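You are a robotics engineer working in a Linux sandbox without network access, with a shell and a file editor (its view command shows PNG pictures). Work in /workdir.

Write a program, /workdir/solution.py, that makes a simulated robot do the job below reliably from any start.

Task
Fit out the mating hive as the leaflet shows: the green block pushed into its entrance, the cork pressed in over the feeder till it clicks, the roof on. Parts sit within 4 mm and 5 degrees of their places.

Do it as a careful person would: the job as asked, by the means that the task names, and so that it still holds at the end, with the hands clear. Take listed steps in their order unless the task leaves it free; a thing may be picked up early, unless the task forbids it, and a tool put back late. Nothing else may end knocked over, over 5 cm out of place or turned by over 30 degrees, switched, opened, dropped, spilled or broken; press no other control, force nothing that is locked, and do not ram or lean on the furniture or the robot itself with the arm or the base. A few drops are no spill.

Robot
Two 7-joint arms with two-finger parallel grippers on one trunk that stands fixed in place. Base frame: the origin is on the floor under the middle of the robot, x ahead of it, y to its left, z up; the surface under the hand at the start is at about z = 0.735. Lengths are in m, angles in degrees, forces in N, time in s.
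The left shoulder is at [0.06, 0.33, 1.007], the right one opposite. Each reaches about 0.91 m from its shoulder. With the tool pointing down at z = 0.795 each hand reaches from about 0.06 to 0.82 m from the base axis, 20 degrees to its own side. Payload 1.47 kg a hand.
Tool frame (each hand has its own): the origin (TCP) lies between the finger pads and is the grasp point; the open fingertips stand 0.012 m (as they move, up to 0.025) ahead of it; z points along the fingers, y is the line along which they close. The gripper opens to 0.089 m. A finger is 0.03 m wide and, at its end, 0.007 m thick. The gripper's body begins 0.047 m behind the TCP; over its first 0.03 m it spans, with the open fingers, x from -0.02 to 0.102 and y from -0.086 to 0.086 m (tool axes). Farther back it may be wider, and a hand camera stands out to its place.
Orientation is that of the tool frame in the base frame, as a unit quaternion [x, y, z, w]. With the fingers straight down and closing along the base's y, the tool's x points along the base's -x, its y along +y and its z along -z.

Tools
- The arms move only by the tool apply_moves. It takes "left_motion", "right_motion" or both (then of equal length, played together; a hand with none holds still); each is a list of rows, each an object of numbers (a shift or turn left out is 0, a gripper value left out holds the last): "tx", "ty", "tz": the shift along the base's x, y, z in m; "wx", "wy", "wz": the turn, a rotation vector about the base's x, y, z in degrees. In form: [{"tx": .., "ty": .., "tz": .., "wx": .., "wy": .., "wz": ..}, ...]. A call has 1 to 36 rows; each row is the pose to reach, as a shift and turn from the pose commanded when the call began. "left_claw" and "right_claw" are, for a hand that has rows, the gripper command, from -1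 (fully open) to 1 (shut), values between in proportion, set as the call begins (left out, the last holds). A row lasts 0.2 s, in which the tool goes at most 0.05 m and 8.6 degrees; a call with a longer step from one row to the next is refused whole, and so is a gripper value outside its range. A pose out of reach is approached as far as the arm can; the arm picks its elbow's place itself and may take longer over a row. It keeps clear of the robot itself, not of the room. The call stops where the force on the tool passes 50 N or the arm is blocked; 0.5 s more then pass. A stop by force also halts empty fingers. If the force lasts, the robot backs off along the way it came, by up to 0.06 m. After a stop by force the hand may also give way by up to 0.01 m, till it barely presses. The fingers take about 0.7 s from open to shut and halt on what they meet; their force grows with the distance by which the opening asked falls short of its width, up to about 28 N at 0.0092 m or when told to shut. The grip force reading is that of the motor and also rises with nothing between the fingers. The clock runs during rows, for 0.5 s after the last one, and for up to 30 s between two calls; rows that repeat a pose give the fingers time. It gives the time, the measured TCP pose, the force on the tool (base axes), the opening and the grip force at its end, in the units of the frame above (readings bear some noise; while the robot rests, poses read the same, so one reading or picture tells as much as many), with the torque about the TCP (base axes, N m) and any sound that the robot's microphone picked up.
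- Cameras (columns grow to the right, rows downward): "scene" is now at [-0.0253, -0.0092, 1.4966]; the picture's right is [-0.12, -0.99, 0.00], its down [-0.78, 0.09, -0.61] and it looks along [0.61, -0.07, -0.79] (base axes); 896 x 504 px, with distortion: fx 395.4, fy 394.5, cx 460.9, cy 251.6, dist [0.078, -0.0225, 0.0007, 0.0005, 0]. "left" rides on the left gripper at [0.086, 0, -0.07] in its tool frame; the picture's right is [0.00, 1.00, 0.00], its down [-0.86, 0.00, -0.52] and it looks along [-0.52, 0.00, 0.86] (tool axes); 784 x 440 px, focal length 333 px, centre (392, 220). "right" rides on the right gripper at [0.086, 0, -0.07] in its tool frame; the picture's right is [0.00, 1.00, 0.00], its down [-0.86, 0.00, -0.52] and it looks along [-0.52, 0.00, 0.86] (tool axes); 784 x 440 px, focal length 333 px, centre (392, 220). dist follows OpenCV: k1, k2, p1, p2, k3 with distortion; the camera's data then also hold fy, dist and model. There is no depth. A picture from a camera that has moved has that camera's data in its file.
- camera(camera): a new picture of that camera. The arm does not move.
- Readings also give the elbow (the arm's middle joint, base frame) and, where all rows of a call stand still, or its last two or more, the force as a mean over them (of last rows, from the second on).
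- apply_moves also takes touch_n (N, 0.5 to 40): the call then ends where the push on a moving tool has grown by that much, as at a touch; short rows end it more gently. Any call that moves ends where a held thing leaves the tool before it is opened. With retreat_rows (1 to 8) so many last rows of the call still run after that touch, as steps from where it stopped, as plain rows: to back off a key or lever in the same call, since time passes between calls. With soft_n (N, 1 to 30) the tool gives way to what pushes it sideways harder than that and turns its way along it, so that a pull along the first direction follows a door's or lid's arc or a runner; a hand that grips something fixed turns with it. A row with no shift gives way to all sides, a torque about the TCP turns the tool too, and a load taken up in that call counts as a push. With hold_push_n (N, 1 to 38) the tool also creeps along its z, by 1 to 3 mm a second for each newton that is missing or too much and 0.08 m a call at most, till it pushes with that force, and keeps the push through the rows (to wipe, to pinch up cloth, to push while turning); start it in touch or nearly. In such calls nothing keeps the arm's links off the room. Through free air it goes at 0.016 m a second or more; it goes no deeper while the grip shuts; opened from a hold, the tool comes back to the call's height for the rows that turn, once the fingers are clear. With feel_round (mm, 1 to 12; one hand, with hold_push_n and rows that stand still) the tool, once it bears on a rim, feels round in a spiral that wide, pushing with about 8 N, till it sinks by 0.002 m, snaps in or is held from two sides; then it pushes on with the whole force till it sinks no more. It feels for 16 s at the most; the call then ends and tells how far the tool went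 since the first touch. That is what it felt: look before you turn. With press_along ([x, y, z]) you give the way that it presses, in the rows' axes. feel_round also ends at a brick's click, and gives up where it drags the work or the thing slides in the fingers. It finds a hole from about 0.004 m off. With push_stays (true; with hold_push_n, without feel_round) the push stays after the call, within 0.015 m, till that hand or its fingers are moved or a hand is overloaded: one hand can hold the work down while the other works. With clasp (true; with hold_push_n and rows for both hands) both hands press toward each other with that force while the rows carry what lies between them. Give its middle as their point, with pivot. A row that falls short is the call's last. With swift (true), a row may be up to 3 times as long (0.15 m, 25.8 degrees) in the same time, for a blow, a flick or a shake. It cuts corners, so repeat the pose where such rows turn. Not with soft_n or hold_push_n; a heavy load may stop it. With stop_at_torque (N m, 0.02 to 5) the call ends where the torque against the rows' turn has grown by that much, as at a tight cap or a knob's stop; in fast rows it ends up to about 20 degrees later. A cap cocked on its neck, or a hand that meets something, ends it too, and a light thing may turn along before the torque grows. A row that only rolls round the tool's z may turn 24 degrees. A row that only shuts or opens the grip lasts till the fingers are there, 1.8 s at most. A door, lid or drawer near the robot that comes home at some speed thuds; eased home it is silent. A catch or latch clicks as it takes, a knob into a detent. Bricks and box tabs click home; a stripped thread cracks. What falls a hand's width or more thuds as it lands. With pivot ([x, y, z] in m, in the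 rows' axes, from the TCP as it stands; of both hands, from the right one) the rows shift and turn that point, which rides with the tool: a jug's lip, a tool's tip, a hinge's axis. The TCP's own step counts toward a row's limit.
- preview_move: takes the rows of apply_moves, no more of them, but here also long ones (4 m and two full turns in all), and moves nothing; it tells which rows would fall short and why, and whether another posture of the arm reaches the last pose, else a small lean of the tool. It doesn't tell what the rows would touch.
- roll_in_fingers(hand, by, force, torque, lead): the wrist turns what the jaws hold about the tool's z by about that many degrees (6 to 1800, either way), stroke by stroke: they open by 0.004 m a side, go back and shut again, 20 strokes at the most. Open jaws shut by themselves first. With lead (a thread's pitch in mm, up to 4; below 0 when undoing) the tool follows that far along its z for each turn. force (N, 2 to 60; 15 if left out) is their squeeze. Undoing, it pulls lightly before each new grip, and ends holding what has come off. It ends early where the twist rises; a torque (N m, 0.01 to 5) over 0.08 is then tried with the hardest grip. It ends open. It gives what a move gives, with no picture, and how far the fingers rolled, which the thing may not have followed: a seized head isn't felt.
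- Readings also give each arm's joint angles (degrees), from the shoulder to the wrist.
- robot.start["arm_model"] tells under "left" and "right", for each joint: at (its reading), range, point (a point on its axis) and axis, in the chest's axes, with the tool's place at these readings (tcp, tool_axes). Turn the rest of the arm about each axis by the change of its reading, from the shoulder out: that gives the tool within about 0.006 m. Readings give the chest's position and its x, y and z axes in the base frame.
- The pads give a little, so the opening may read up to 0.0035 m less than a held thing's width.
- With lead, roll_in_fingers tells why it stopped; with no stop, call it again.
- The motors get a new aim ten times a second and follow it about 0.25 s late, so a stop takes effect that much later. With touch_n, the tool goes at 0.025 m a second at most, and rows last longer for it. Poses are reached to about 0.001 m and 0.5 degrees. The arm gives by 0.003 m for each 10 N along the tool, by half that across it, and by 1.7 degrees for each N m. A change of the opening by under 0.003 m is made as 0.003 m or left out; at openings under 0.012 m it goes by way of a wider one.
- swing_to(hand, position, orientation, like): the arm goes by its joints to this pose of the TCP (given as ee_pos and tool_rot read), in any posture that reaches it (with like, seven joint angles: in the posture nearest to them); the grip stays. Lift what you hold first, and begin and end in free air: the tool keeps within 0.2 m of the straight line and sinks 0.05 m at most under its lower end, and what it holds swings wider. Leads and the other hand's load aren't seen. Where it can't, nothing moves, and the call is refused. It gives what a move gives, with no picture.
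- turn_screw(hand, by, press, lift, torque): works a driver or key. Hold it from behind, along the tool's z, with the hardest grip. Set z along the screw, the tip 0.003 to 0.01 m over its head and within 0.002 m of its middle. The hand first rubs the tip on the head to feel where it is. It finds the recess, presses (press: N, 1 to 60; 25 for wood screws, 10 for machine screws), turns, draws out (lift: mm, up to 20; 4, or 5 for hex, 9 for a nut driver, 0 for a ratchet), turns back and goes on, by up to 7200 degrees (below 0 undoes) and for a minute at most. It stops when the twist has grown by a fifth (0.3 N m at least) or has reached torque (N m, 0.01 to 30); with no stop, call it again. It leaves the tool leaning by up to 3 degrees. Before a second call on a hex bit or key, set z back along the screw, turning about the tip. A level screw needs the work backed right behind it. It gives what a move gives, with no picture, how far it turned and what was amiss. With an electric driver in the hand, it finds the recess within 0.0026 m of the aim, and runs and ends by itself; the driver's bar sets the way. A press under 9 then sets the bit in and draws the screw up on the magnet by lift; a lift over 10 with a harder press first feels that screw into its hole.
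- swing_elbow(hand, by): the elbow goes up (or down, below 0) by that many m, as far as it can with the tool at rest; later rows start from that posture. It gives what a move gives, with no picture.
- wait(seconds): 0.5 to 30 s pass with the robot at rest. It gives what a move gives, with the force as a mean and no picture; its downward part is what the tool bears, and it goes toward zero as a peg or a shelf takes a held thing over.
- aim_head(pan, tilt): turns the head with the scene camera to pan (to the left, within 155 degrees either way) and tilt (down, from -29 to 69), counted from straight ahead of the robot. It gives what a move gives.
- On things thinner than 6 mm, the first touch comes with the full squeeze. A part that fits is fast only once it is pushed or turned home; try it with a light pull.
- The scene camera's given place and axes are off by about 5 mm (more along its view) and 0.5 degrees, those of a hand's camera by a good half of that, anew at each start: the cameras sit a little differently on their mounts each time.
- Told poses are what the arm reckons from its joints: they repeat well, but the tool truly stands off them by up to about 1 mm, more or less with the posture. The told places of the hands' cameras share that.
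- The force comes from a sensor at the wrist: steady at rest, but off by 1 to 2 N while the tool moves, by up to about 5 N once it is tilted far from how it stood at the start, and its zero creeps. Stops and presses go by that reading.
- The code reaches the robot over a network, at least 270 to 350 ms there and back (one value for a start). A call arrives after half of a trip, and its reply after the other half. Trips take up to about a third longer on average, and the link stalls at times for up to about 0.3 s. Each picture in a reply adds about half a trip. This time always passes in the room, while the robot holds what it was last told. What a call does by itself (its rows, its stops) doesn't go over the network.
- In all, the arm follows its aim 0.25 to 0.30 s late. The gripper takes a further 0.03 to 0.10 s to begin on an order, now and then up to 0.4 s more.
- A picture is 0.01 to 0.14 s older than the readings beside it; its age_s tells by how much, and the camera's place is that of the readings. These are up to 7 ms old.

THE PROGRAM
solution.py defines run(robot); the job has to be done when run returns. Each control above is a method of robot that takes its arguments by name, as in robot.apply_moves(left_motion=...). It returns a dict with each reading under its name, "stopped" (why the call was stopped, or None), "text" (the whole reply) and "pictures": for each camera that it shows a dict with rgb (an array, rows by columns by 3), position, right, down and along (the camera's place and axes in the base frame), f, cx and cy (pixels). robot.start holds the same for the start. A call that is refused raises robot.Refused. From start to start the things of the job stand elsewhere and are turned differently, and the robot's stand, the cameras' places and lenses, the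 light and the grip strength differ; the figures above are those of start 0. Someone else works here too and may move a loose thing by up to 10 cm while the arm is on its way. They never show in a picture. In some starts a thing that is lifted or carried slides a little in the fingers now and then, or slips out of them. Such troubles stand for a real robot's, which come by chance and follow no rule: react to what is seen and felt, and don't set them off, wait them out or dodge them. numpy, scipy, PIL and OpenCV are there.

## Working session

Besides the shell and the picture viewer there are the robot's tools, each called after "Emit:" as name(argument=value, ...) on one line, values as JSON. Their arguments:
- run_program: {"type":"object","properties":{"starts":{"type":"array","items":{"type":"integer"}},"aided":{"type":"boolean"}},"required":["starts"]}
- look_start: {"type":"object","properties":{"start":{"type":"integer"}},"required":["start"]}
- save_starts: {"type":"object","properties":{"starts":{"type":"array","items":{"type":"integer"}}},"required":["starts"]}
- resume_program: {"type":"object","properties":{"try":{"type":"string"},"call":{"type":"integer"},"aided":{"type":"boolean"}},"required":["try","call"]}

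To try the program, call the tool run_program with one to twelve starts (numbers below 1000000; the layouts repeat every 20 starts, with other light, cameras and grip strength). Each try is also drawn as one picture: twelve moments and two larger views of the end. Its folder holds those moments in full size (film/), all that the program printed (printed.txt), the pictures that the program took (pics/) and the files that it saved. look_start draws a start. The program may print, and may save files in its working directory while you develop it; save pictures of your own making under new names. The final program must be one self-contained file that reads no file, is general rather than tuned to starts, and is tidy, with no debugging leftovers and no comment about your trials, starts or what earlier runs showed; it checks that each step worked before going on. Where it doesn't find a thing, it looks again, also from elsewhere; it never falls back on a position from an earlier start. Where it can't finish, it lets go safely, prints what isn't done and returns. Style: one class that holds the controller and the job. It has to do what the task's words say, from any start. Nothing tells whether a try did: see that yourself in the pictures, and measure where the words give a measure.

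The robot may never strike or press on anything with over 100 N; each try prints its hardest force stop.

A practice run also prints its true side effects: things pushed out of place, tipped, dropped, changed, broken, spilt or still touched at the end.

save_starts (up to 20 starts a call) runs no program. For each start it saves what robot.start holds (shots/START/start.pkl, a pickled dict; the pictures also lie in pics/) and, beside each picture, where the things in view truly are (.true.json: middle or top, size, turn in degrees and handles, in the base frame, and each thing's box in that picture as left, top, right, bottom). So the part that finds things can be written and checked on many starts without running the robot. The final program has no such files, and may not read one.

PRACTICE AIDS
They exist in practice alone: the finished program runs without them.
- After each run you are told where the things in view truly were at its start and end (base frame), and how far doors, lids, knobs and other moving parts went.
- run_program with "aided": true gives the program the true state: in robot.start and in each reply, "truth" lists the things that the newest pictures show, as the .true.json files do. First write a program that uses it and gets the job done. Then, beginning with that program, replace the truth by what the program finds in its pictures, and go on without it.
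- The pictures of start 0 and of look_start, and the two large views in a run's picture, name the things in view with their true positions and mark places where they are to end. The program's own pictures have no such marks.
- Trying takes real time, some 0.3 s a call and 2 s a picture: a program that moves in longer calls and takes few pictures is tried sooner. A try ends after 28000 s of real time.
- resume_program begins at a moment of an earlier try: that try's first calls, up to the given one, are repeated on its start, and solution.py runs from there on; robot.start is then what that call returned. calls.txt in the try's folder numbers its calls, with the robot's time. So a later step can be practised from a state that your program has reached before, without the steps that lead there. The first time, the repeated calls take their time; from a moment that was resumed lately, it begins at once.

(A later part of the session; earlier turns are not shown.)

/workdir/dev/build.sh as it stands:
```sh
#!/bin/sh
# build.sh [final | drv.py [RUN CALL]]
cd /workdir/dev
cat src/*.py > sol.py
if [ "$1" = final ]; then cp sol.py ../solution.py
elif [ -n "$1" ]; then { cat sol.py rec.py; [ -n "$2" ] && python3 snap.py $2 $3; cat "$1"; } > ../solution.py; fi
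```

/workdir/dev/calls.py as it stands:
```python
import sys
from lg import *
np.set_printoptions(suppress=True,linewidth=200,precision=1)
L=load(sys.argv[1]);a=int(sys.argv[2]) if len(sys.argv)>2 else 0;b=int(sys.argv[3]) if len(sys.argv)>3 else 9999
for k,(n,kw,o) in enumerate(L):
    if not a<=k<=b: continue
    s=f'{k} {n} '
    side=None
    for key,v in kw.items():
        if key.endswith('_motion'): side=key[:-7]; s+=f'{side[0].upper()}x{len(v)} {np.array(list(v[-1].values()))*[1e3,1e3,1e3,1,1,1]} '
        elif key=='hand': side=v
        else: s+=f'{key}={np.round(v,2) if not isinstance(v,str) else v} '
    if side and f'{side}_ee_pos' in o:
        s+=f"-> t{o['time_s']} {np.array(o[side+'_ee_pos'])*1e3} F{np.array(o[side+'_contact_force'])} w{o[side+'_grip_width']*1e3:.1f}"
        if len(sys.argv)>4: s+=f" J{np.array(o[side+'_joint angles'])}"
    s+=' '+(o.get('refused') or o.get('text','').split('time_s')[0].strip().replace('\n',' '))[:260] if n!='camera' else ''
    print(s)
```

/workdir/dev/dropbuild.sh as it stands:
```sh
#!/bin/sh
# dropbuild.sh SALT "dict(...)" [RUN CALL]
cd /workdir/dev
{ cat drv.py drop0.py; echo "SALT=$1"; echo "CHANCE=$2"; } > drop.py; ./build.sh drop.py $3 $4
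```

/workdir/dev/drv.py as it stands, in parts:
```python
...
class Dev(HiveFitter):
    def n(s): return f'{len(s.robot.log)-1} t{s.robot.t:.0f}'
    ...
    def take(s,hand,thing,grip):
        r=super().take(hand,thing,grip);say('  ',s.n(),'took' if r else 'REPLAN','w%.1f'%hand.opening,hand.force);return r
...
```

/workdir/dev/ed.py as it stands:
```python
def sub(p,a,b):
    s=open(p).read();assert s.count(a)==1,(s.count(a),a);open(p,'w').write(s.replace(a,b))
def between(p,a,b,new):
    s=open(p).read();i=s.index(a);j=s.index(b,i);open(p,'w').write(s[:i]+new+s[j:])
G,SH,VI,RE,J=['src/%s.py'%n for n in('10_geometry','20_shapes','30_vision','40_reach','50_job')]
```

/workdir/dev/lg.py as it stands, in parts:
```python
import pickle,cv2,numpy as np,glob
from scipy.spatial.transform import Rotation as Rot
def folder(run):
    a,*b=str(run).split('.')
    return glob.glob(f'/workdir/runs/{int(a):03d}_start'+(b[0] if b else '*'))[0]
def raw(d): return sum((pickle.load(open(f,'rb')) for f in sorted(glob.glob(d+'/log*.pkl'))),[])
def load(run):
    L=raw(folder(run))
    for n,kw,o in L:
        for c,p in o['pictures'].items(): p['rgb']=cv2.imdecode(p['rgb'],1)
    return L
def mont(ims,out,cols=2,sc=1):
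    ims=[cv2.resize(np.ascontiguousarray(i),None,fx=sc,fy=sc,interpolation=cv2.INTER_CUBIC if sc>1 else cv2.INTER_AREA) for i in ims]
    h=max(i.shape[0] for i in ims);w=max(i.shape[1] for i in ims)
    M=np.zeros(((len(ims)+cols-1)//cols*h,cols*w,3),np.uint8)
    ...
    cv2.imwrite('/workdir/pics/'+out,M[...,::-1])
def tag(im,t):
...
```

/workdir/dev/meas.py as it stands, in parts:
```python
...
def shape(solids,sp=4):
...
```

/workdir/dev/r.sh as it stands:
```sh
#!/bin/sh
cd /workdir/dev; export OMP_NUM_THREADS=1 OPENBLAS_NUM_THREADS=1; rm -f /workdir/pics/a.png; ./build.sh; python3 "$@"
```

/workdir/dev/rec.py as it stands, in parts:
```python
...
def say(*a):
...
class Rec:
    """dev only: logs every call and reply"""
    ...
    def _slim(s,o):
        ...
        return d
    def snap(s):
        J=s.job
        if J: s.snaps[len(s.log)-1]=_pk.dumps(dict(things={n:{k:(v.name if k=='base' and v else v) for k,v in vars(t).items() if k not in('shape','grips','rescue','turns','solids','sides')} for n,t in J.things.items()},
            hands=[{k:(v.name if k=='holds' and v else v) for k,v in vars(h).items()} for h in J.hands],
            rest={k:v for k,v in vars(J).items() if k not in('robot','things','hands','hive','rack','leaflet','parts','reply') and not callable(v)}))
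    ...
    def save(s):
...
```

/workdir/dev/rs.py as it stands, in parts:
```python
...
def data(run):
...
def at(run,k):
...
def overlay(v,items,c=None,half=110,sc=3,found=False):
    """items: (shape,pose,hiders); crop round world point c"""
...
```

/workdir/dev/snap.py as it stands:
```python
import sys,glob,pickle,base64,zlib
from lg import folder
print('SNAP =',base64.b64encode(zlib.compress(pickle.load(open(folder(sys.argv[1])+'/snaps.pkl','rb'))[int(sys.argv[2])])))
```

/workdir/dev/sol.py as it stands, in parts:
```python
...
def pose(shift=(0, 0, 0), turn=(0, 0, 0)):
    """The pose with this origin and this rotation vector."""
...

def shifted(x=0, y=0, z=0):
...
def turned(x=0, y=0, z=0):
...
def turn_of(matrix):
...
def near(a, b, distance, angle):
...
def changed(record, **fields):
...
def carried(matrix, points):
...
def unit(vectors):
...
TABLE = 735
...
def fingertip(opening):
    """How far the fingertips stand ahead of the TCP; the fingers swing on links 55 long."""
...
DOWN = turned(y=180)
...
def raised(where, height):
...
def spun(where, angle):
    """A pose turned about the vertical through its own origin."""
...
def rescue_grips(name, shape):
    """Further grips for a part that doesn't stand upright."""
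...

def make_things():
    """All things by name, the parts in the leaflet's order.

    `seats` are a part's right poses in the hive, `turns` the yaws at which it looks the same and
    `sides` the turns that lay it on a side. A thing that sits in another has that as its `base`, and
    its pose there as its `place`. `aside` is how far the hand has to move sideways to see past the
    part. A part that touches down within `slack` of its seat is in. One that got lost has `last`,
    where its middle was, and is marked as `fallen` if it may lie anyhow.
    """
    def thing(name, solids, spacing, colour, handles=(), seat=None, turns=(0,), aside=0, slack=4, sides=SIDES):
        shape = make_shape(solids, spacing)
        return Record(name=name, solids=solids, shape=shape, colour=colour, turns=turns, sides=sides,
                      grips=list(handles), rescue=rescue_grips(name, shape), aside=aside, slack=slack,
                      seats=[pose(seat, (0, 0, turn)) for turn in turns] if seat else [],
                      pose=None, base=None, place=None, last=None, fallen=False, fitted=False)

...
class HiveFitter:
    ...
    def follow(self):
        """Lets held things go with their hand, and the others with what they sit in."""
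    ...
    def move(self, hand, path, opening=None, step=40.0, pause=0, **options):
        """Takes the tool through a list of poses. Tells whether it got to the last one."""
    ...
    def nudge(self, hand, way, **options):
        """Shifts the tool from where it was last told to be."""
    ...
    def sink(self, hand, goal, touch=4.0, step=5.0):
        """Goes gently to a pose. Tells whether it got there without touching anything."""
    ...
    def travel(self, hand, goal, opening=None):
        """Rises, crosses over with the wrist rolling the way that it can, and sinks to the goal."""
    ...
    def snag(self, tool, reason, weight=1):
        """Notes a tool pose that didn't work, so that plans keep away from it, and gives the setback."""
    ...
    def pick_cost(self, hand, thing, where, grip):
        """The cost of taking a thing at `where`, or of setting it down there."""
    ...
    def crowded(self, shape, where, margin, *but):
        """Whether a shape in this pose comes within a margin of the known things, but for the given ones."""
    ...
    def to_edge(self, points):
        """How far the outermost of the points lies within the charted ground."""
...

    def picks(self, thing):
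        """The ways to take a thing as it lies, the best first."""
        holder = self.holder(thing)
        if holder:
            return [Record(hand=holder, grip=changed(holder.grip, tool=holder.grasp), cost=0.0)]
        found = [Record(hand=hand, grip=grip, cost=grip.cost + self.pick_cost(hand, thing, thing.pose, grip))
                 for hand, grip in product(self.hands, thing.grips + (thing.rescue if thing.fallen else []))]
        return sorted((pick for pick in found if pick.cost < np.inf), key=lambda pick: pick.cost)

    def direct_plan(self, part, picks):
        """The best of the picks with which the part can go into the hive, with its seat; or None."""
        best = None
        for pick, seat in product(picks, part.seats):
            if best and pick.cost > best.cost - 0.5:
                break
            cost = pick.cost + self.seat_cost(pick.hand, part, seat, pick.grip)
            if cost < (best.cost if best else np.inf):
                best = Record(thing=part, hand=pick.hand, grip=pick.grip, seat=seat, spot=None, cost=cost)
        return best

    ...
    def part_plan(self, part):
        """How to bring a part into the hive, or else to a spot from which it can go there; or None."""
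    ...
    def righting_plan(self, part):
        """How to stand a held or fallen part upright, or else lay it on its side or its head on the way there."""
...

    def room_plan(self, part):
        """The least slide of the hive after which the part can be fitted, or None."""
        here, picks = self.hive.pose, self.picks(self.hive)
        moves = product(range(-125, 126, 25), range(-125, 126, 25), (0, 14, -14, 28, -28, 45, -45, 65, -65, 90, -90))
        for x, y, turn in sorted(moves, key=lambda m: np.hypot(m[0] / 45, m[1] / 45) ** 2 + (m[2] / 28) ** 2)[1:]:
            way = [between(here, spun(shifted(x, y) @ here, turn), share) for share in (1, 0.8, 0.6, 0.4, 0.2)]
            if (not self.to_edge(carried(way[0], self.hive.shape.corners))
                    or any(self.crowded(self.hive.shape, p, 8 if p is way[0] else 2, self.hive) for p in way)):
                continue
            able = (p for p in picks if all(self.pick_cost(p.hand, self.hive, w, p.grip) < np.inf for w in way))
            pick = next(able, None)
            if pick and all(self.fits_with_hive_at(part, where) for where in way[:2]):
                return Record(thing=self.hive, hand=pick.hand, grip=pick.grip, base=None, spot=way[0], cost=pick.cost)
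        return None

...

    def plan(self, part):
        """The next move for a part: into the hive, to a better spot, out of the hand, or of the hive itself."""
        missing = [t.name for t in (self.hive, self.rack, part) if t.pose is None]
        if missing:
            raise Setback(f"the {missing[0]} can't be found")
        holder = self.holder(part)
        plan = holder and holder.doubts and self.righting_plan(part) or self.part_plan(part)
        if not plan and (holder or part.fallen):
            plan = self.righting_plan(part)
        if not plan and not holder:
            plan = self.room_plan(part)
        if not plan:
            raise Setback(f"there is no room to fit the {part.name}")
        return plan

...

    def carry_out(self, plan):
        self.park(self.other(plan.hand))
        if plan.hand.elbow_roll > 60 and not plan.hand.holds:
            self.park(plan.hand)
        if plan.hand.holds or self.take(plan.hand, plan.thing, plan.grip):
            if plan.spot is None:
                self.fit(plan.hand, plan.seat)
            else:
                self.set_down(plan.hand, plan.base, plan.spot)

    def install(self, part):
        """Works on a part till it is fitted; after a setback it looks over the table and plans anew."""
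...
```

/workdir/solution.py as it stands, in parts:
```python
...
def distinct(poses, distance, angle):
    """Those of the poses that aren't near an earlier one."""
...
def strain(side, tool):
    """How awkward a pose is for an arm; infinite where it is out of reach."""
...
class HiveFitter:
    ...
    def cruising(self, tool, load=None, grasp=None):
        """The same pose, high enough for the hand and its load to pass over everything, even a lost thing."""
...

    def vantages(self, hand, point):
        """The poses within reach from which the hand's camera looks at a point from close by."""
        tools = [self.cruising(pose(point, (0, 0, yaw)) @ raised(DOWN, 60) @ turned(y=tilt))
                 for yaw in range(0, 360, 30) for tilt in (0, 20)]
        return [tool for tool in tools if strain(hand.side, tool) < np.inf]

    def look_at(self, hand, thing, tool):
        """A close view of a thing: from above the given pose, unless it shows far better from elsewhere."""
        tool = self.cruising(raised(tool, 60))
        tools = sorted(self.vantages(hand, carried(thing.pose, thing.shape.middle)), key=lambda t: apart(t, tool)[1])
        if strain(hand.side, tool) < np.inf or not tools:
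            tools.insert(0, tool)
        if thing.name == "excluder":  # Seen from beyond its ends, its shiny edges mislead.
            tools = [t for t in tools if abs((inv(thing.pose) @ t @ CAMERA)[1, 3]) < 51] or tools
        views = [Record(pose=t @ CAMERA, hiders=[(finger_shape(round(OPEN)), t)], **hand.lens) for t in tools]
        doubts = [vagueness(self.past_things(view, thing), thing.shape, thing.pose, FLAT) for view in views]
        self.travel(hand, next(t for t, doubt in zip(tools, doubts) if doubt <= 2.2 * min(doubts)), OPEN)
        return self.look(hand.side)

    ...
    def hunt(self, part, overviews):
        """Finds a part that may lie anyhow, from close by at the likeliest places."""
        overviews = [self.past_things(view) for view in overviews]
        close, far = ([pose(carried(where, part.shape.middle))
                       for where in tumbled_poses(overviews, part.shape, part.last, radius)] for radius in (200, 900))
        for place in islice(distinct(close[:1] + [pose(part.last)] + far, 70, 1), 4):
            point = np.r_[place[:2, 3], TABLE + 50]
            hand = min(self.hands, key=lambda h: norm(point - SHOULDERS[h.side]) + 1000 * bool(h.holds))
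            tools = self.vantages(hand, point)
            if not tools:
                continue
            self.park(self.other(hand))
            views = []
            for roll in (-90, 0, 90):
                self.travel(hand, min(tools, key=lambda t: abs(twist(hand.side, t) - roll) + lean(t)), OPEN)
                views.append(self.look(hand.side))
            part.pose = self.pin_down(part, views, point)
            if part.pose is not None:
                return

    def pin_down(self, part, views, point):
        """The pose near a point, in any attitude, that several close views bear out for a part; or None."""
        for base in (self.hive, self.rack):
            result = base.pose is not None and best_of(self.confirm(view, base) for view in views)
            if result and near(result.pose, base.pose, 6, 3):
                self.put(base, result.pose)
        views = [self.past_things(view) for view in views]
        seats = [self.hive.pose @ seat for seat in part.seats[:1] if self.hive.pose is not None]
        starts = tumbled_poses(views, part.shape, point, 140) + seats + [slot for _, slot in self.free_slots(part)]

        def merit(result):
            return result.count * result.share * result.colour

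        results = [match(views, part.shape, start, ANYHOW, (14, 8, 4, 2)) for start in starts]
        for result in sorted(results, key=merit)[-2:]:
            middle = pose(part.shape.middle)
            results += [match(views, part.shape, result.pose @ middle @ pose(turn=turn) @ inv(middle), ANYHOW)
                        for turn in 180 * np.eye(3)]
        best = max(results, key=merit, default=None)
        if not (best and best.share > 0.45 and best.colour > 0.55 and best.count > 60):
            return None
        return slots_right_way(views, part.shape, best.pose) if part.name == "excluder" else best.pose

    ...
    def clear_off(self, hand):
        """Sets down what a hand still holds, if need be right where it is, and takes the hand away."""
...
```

```bash
cd /workdir/dev && cp -r src src_v35 && cat > e.py <<'EOF'
from ed import *
sub(RE,'''def make_things():''','''def drags(name, shape):
    """Poses with the open fingertips just over a broad face of a part that can lie too flat to be gripped."""
    faces = [pose(shape.middle, (0, turn, 0)) @ shifted(z=shape.high[0] + 2 + fingertip(56)) for turn in (-90, 90)]
    return [Record(tool=face @ turned(z=yaw) @ DOWN, width=None, opening=56, cost=0.0, slanted=True)
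            for face in faces if name == "feeder" for yaw in range(0, 360, 30)]


def laid_flat(shape, where):
    """The nearest pose in which a shape lies on the table on one of its broad faces."""
    face = where[:3, 0] * np.sign(where[2, 0])
    flat = pose(turn=unit(np.cross(face, (0, 0, 1))) * np.degrees(np.arccos(min(face[2], 1)))) @ where
    middle = carried(where, shape.middle)
    return pose((*middle[:2], TABLE + shape.high[0]), turn_of(flat)) @ pose(-shape.middle)


def make_things():''')
sub(RE,'''grips=list(handles), rescue=rescue_grips(name, shape), aside=aside, slack=slack,
''','''grips=list(handles), rescue=rescue_grips(name, shape), drags=drags(name, shape),
                      aside=aside, slack=slack,
''')
between(J,'    def picks(self, thing):','    def direct_plan','''    def picks(self, thing, handles=None):
        """The ways to take a thing as it lies, the best first."""
        holder = self.holder(thing)
        if holder:
            return [Record(hand=holder, grip=changed(holder.grip, tool=holder.grasp), cost=0.0)]
        found = [Record(hand=hand, grip=grip, cost=grip.cost + self.pick_cost(hand, thing, thing.pose, grip))
                 for hand, grip in product(self.hands, handles or thing.grips + thing.rescue * thing.fallen)]
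        return sorted((pick for pick in found if pick.cost < np.inf), key=lambda pick: pick.cost)

''')
between(J,'    def room_plan','    def plan(self','''    def slide_plan(self, thing, part):
        """The least slide of the hive, or of the fallen part itself, after which the part can be handled; or None."""
        picks, pivot = self.picks(thing, thing.drags), pose(thing.shape.middle * bool(thing.drags))
        here, steps = thing.pose @ pivot, range(-125, 126, 25)
        turns = [0] + [way * turn for turn in (14, 28, 45, 65, 90, 130, 175) for way in (1, -1)]
        moves = sorted(product(steps, steps, turns), key=lambda m: np.hypot(m[0] / 45, m[1] / 45) ** 2 + (m[2] / 28) ** 2)
        for x, y, turn in moves[1:] if picks else []:
            way = [spun(shifted(x * share, y * share) @ here, turn * share) @ inv(pivot) for share in (1, 0.8, 0.6, 0.4, 0.2)]
            ends = [laid_flat(thing.shape, where) if thing.drags else where for where in way[:2]]
            if (not self.to_edge(carried(ends[0], thing.shape.corners)) or self.crowded(thing.shape, ends[0], 8, thing)
                    or any(self.crowded(thing.shape, raised(where, 4), 2, thing) for where in way[1:])):
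                continue
            able = (p for p in picks if all(self.pick_cost(p.hand, thing, where, p.grip) < np.inf for where in way))
            pick = next(able, None)
            if pick and all(self.can_handle(part, thing, end) for end in ends):
                return Record(thing=thing, hand=pick.hand, grip=pick.grip, base=None, spot=ends[0], cost=pick.cost)
        return None

    def can_handle(self, part, thing, where):
        """Whether there would be a plan for the part if a thing were in this pose."""
        here, thing.pose = thing.pose, where
        self.follow()
        plan = self.part_plan(part) or part.fallen and self.righting_plan(part)
        thing.pose = here
        self.follow()
        return bool(plan)

''')
sub(J,'''        if not plan and not holder:
            plan = self.room_plan(part)
''','''        if not plan and not holder:
            plan = part.fallen and part.drags and self.slide_plan(part, part) or self.slide_plan(self.hive, part)
''')
sub(J,'''    def carry_out(self, plan):
''','''    def drag(self, hand, part, grip, spot):
        """Slides a part to a spot with the fingertips pressed on it."""
        tool = part.pose @ grip.tool
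        self.travel(hand, raised(tool, 12), grip.opening)
        if self.sink(hand, raised(tool, -12), 3, 2) or not near(hand.pose, tool, 9, 5):
            raise self.snag(tool, f"the {part.name} doesn't lie as it seemed to")
        self.move(hand, [raised(spot @ grip.tool, (hand.pose - tool)[2, 3])], step=6, pause=4, hold_push_n=6)
        self.nudge(hand, (0, 0, 30), step=10)
        hand.aim, part.pose = pose(-hand.offset) @ hand.pose, spot

    def carry_out(self, plan):
''')
sub(J,'''        if plan.hand.holds or self.take(''','''        if plan.grip.width is None:
            self.drag(plan.hand, plan.thing, plan.grip, plan.spot)
        elif plan.hand.holds or self.take(''')
EOF
python3 e.py; sed -i "s/'rescue','turns'/'rescue','drags','turns'/" rec.py
cat > e7.py <<'EOF'
def run(robot):
    global _R
    np.set_printoptions(suppress=True, linewidth=170,precision=1)
    r=robot.wait(seconds=0.5);r['pictures']={c:robot.camera(camera=c)['pictures'][c] for c in('scene','left','right')}
    _R=R=Rec(robot);R.start=r;R.log=[('start',{},R._slim(r))]
    try:
        J=Dev(R);R.job=J
        for n in('block','excluder'):
            t=J.things[n];t.base,t.place,t.fitted=J.hive,t.seats[0],True
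        f=J.things['feeder'];f.fallen=True;f.last=np.array([425.,193,764])
        J.install(f);say(J.n(),'END',f.fitted)
    except Exception:
        say(_tb.format_exc()[-900:]); print('failed')
    finally: R.save()
EOF
cat drv.py e7.py > d7.py; ./build.sh d7.py; cd ..; python3 -c "import solution"
```

```text
(no output)
```

Emit:
resume_program(try="035_start99", call=182, aided=true)

```text
start 99: the program ran to its end; ended at 858 s after 98 calls; force stops 0; side effects: none; picture: runs/036_start99/film.png
truly, at the start (base frame, m): hive box middle [0.534, -0.173, 0.798], turned -84.0 degrees; wax frame middle [0.53, 0.244, 0.801], turned -90.0 degrees; wax frame middle [0.53, 0.202, 0.801], turned -90.0 degrees; wax frame middle [0.53, 0.16, 0.801], turned -90.0 degrees; wax frame middle [0.53, 0.118, 0.801], turned -90.0 degrees; queen excluder middle [0.53, 0.072, 0.796], turned -90.0 degrees; feeder tub middle [0.365, 0.217, 0.786], turned -21.0 degrees; entrance block middle [0.344, 0.081, 0.746], turned -12.0 degrees; crown board middle [0.324, -0.139, 0.747], turned -93.0 degrees; hive roof middle [0.43, -0.434, 0.776], turned -19.0 degrees; cork middle [0.618, -0.014, 0.747], turned 90.0 degrees; hive leaflet middle [0.805, -0.153, 0.868], turned -87.0 degrees
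truly, at the end (base frame, m): hive box middle [0.535, -0.173, 0.798], turned -83.0 degrees; wax frame middle [0.53, 0.244, 0.801], turned -90.0 degrees; wax frame middle [0.53, 0.202, 0.801], turned -90.0 degrees; wax frame middle [0.535, 0.16, 0.801], turned -90.0 degrees; wax frame middle [0.53, 0.118, 0.801], turned -90.0 degrees; queen excluder middle [0.56, -0.214, 0.798], turned -84.0 degrees; feeder tub middle [0.563, -0.245, 0.798], turned 97.0 degrees; entrance block middle [0.48, -0.143, 0.758], turned -84.0 degrees; crown board middle [0.324, -0.139, 0.747], turned -93.0 degrees; hive roof middle [0.43, -0.434, 0.776], turned -19.0 degrees; cork middle [0.618, -0.014, 0.747], turned 90.0 degrees; hive leaflet middle [0.805, -0.153, 0.868], turned -87.0 degrees
```

```bash
cd /workdir/dev && cut -c1-200 ../runs/036_start99/dev.txt; python3 calls.py 36 26 42 | cut -c1-260
```

```text
   17 t610 PIN feeder [426.7 191.7 785. ] [473.8 206.6 768.1 | 8.7 -96.1 12.8] slant 96 err -0.5 1.7 -1.4 yaw -14.7 tilt 84 cpu 8
17 t610 survey cpu 47 hive err -1.6 2.6 -0.4 yaw -0.7 tilt 0; rack no truth; leaflet no truth; feeder err -0.5 1.7 -1.4 yaw -14.7 tilt 84; board err -0.7 1.7 -0.1 yaw -0.5 tilt 0; cork err -1.3 0.2 -0
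17 t610 PLAN feeder : feeder left lean 90 cost 0.7 to [419.8 218.2 758.0 | 21.5 -88.1 21.5] cpu 2
22 t637 PLAN feeder : feeder right lean 40 cost 4.8 to [380.0 60.0 735.0 | 0.0 0.0 135.0] cpu 1
   26 t648 obs feeder moved 12.2 2.4 sh 0.81 col 0.96 n 117 err 0.4 1.3 0.1 yaw -88.3 tilt 90
   26 t648 REPLAN w88.8 [-0.7 -1.3 -0.4]
26 t648 PLAN feeder : feeder right lean 40 cost 4.8 to [380.0 60.0 735.0 | 0.0 0.0 135.0] cpu 1
   29 t660 obs feeder moved 0.1 0.1 sh 0.82 col 0.95 n 114 err 0.3 1.4 0.0 yaw 12.7 tilt 90
!! SETBACK 35 the fingers missed the feeder
   55 t738 PIN feeder [392.7 196.7 785. ] [345.8 175.3 757.6 | -114.2 -24.9 -112.0] slant 91 err -1.1 1.1 -1.3 yaw -33.3 tilt 90 cpu 9
55 t738 survey cpu 23 hive err -1.6 2.7 -0.1 yaw -0.6 tilt 0; rack no truth; leaflet no truth; feeder err -1.1 1.1 -1.3 yaw -33.3 tilt 90; board err -0.9 1.3 -0.1 yaw -0.4 tilt 0; cork err -0.7 0.6 -0
55 t738 PLAN feeder : feeder left lean 90 cost 0.7 to [349.7 174.1 758.0 | -83.5 -58.8 -83.5] cpu 12
60 t774 PLAN feeder : feeder left lean 45 cost 4.7 to [380.0 60.0 735.0 | 0.0 0.0 180.0] cpu 1
   63 t780 obs feeder moved 3.9 2.2 sh 0.81 col 0.88 n 159 err -0.3 0.8 -0.2 yaw -8.8 tilt 90
   67 t793 took w10.1 [-0.1 -0.8 -0.1]
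   70 t800 held [-0.5 -0.0 0.5 | -0.0 0.2 0.1] w10.1 err 0.1 1.4 0.4 yaw 0.1 tilt 0
   73 t810 let go at [-246.1 -146.6 -0.2 | 0.2 -0.1 -96.2] [-1.2 -0.7 -0.3]
76 t814 PLAN feeder : feeder right lean 0 cost 0.8  cpu 0
   79 t824 obs feeder moved 1.3 0.1 sh 0.98 col 0.94 n 310 err 0.3 0.7 -0.0 yaw 0.1 tilt 0
   82 t832 took w10.1 [-0.9 -0.3 -0.5]
   85 t838 held [-0.1 -0.0 -0.2 | 0.0 -0.2 0.0] w10.1 err 0.4 0.8 0.4 yaw -0.0 tilt 0
   85 t838 obs hive moved 1.7 0.1 sh 0.71 col 0.86 n 342 err 0.1 2.6 0.6 yaw -0.6 tilt 0
   89 t852 let go at [78.0 0.3 11.6 | -0.0 -0.5 0.2] [-0.7 -0.1 -0.6]
   94 t858 inspect [75.5 0.1 11.1 | -0.1 0.1 0.0] err 0.7 0.6 -0.5 yaw -0.6 tilt 0 | hive err 0.2 1.5 0.7 yaw -0.6 tilt 0
94 t858 END True
26 camera camera=right 
27 apply_moves right_claw=-1.0 Rx20 [  18.  -692.1  173.   -12.    49.   -25.7] -> t655.2 [ 329.2 -529.7 1080.2] F[-0.5 -0.6 -0.3] w88.8 
28 apply_moves right_claw=-1.0 Rx20 [  -9.   693.2 -174.4   10.9  -49.2   23.4] -> t660.4 [319.4 163.5 905.8] F[-0.6 -0.8 -0.7] w88.8 
29 camera camera=right 
30 apply_moves right_claw=0.32 Rx4 [-17.4  -8.3  -0.1   0.   -0.    0.1] -> t662.7 [302.7 154.6 905.8] F[-0.5 -0.8 -0.5] w29.5 
31 apply_moves touch_n=4.0 Rx25 [   0.     0.  -122.3    0.     0.     0. ] -> t670.3 [303.1 155.1 783.5] F[-0.5 -0.8 -0.5] w29.5 
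32 apply_moves touch_n=4.0 Rx13 [ 17.3   8.1 -16.1   0.    0.    0. ] -> t673.7 [319.8 162.9 768. ] F[-0.6 -0.7 -0.6] w29.5 
33 apply_moves right_claw=1.0 Rx1 [0. 0. 0. 0. 0. 0.] -> t675.0 [319.6 163.  767.1] F[-0.5 -0.9 -0.4] w0.0 
34 apply_moves right_claw=0.32 Rx1 [0. 0. 0. 0. 0. 0.] -> t676.5 [319.6 163.  767.1] F[-0.3 -1.1 -0.5] w30.0 
35 apply_moves Rx3 [-17.3  -8.1  16.1   0.    0.    0. ] -> t677.9 [302.7 154.8 783.1] F[-0.4 -0.7 -0.8] w30.0 
36 apply_moves Rx12 [  0.    0.  224.3   0.    0.    0. ] -> t681.3 [ 302.5  154.8 1007.9] F[-0.6 -0.8 -0.7] w30.0 
37 apply_moves right_claw=-1.0 Rx20 [  26.3 -685.1   72.4  -11.    49.2  -23.5] -> t686.1 [ 327.6 -530.4 1079.8] F[-0.2 -0.3 -0.8] w88.3 
38 swing_to position=[ 0.3 -0.5  1.1] orientation=[ 1. -0. -0. -0.] like=[-36.5   0.    0.  110.    0.   70.  -36.5] -> t690.5 [ 328.9 -530.2 1080.3] F[-0.4 -0.2 -0.6] w88.3 
39 camera camera=scene 
40 apply_moves left_claw=-1.0 Lx10 [ 102.4 -340.    55.4   -0.   -31.2   -0. ] -> t694.7 [ 433.8  191.2 1136.3] F[-0.9 -0.2  0. ] w88.3 
41 camera camera=left 
42 apply_moves left_claw=-1.0 Lx4 [112.1  12.7  -0.2  -0.    0.  -20. ] -> t697.7 [ 545.2  202.5 1136.2] F[-0.5 -0.5  0.2] w88.3 
```

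```bash
cd /workdir/dev && cat > x.py <<'EOF'
from rs import *
L,S,J=data('36')
ims=[]
for k in range(1,66):
    if L[k][0]!='camera' or k<11 or 36<k<49: continue
    J,v=at('36',k)
    f=J.things['feeder']
    c=np.array([x['centre'] for x in (v.truth['things'] if isinstance(v.truth,dict) else v.truth) if x['name']=='feeder tub'][0])*1000
    print(k,v.cam,v.pose[:3,3]-c)
    ims.append(overlay(v,[(f.shape,f.pose,v.hiders)] if f.pose is not None else [],c=c,half=110,sc=1.6))
mont(ims,'a.png',4)
EOF
./r.sh x.py
```

```text
13 left [-41.19 -75.99 311.16]
15 left [ 75.39 -44.89 310.16]
17 left [ 44.39  73.59 309.46]
26 right [-74.18 -26.81 263.48]
29 right [-65.24 -24.53 261.88]
51 left [-42.49 -73.09 316.56]
53 left [ 74.09 -41.29 317.36]
55 left [ 43.29  75.89 316.95]
63 left [ 61.24 167.07 135.94]
```

View /workdir/pics/a.png

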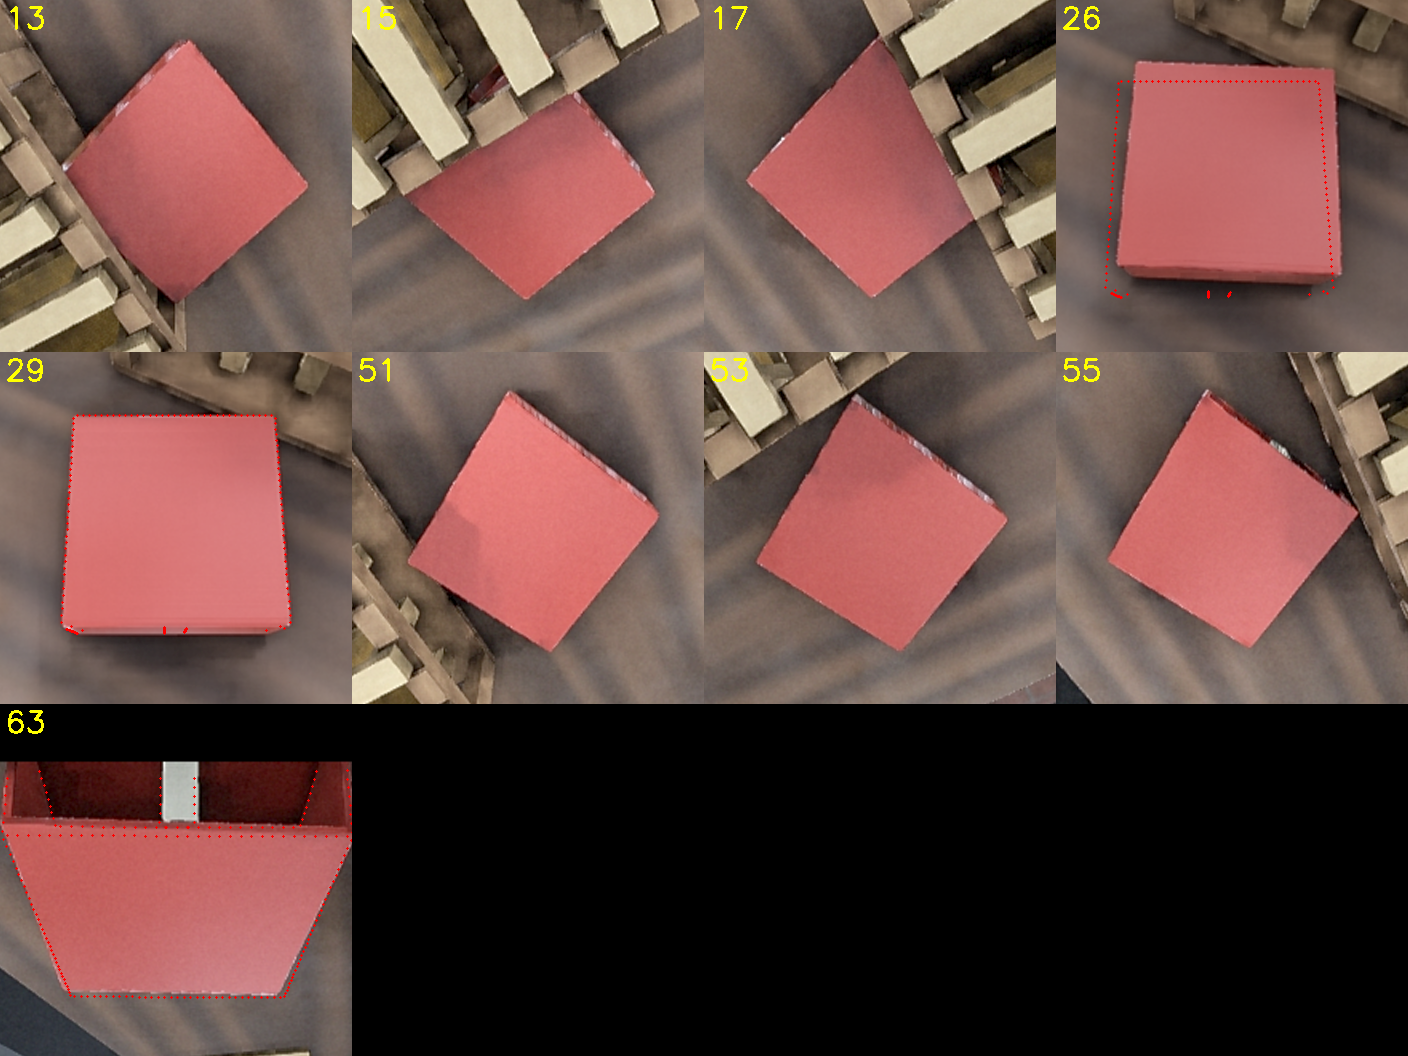

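```bash
cd /workdir/dev && cat > e.py <<'EOF'
from ed import *
between(J,'    def vantages','    def look_at','''    def vantages(self, hand, point, back=0):
        """The poses within reach from which the hand's camera looks at a point from close by, or from farther back."""
        tools = [self.cruising(pose(point, (0, 0, yaw)) @ raised(DOWN, 60) @ shifted(x=back) @ turned(y=tilt))
                 for yaw in range(0, 360, 30) for tilt in (0, 20)]
        return [tool for tool in tools if strain(hand.side, tool) < np.inf]

''')
sub(J,'''        for place in islice(distinct(close''','''        # Lying flat, the feeder shows where its mouth is only from aside.
        back, rolls = (110, (-135, -45, 45, 135)) if part.name == "feeder" else (0, (-90, 0, 90))
        for place in islice(distinct(close''')
sub(J,'''            tools = self.vantages(hand, point)
''','''            tools = self.vantages(hand, point, back)
''')
sub(J,'for roll in (-90, 0, 90):','for roll in rolls:')
sub(J,'''                        for turn in 180 * np.eye(3)]''','''                        for turn in (*180 * np.eye(3), (90, 0, 0), (-90, 0, 0))]''')
EOF
python3 e.py
cat >> drop0.py <<'EOF'
    def run(s):
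        if 'ONLY' in globals():
            s.parts_all=s.parts
            for p in s.parts:
                if p.name[:5] in ONLY: s.install(p)
            say(s.n(),'ONLY DONE',[p.name for p in s.parts if p.fitted])
            for h in s.hands: s.clear_off(h)
        else: super().run()
EOF
./dropbuild.sh 11 "dict(feede=1);ONLY=('feede',)"; tail -3 ../solution.py; cat st.py a1.py
```

```text
        else: super().run()
SALT=11
CHANCE=dict(feede=1);ONLY=('feede',)
# st.py RUN : one line a start with the true end state, plus the setbacks
import sys,glob,re,json
for d in sorted(glob.glob(f'/workdir/runs/{int(sys.argv[1]):03d}_*'),key=lambda d:int(d.split('start')[-1])):
    t=open(d+'/dev.txt').read().splitlines()
    print(d.split('/')[-1],t[-1] if 'END' in t[-1] else 'FAIL '+[l for l in t if l.strip()][-1][:120])
    for l in t:
        if re.search(r'DROPPED|PIN|SETBACK|STOP|REFUSED|SEARCHED|HEARD(?! \d+ snap)|PLAN.*: hive',l): print('    ',l.strip()[:170])
# attempts per part
import glob,re,sys
for d in sorted(glob.glob(f'/workdir/runs/{int(sys.argv[1]):03d}_*'),key=lambda d:int(d.split('start')[-1])):
    out=[];n=0;cur=None
    for l in open(d+'/dev.txt'):
        m=re.search(r'PLAN (.*?) : (.*?) (left|right) lean (\d+)',l)
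        if m: cur=m.group(2)[:2]+m.group(2)[-1]+m.group(4)+('*' if ' to ' in l else '');n=0
        if 'obs hive' in l or 'obs rack' in l: n+=1
        if 'let go' in l: out.append(f'{cur}:{n}')
        if 'SETBACK' in l: out.append(f'{cur}:{n}!')
    print(d.split('start')[-1],' '.join(out))
```

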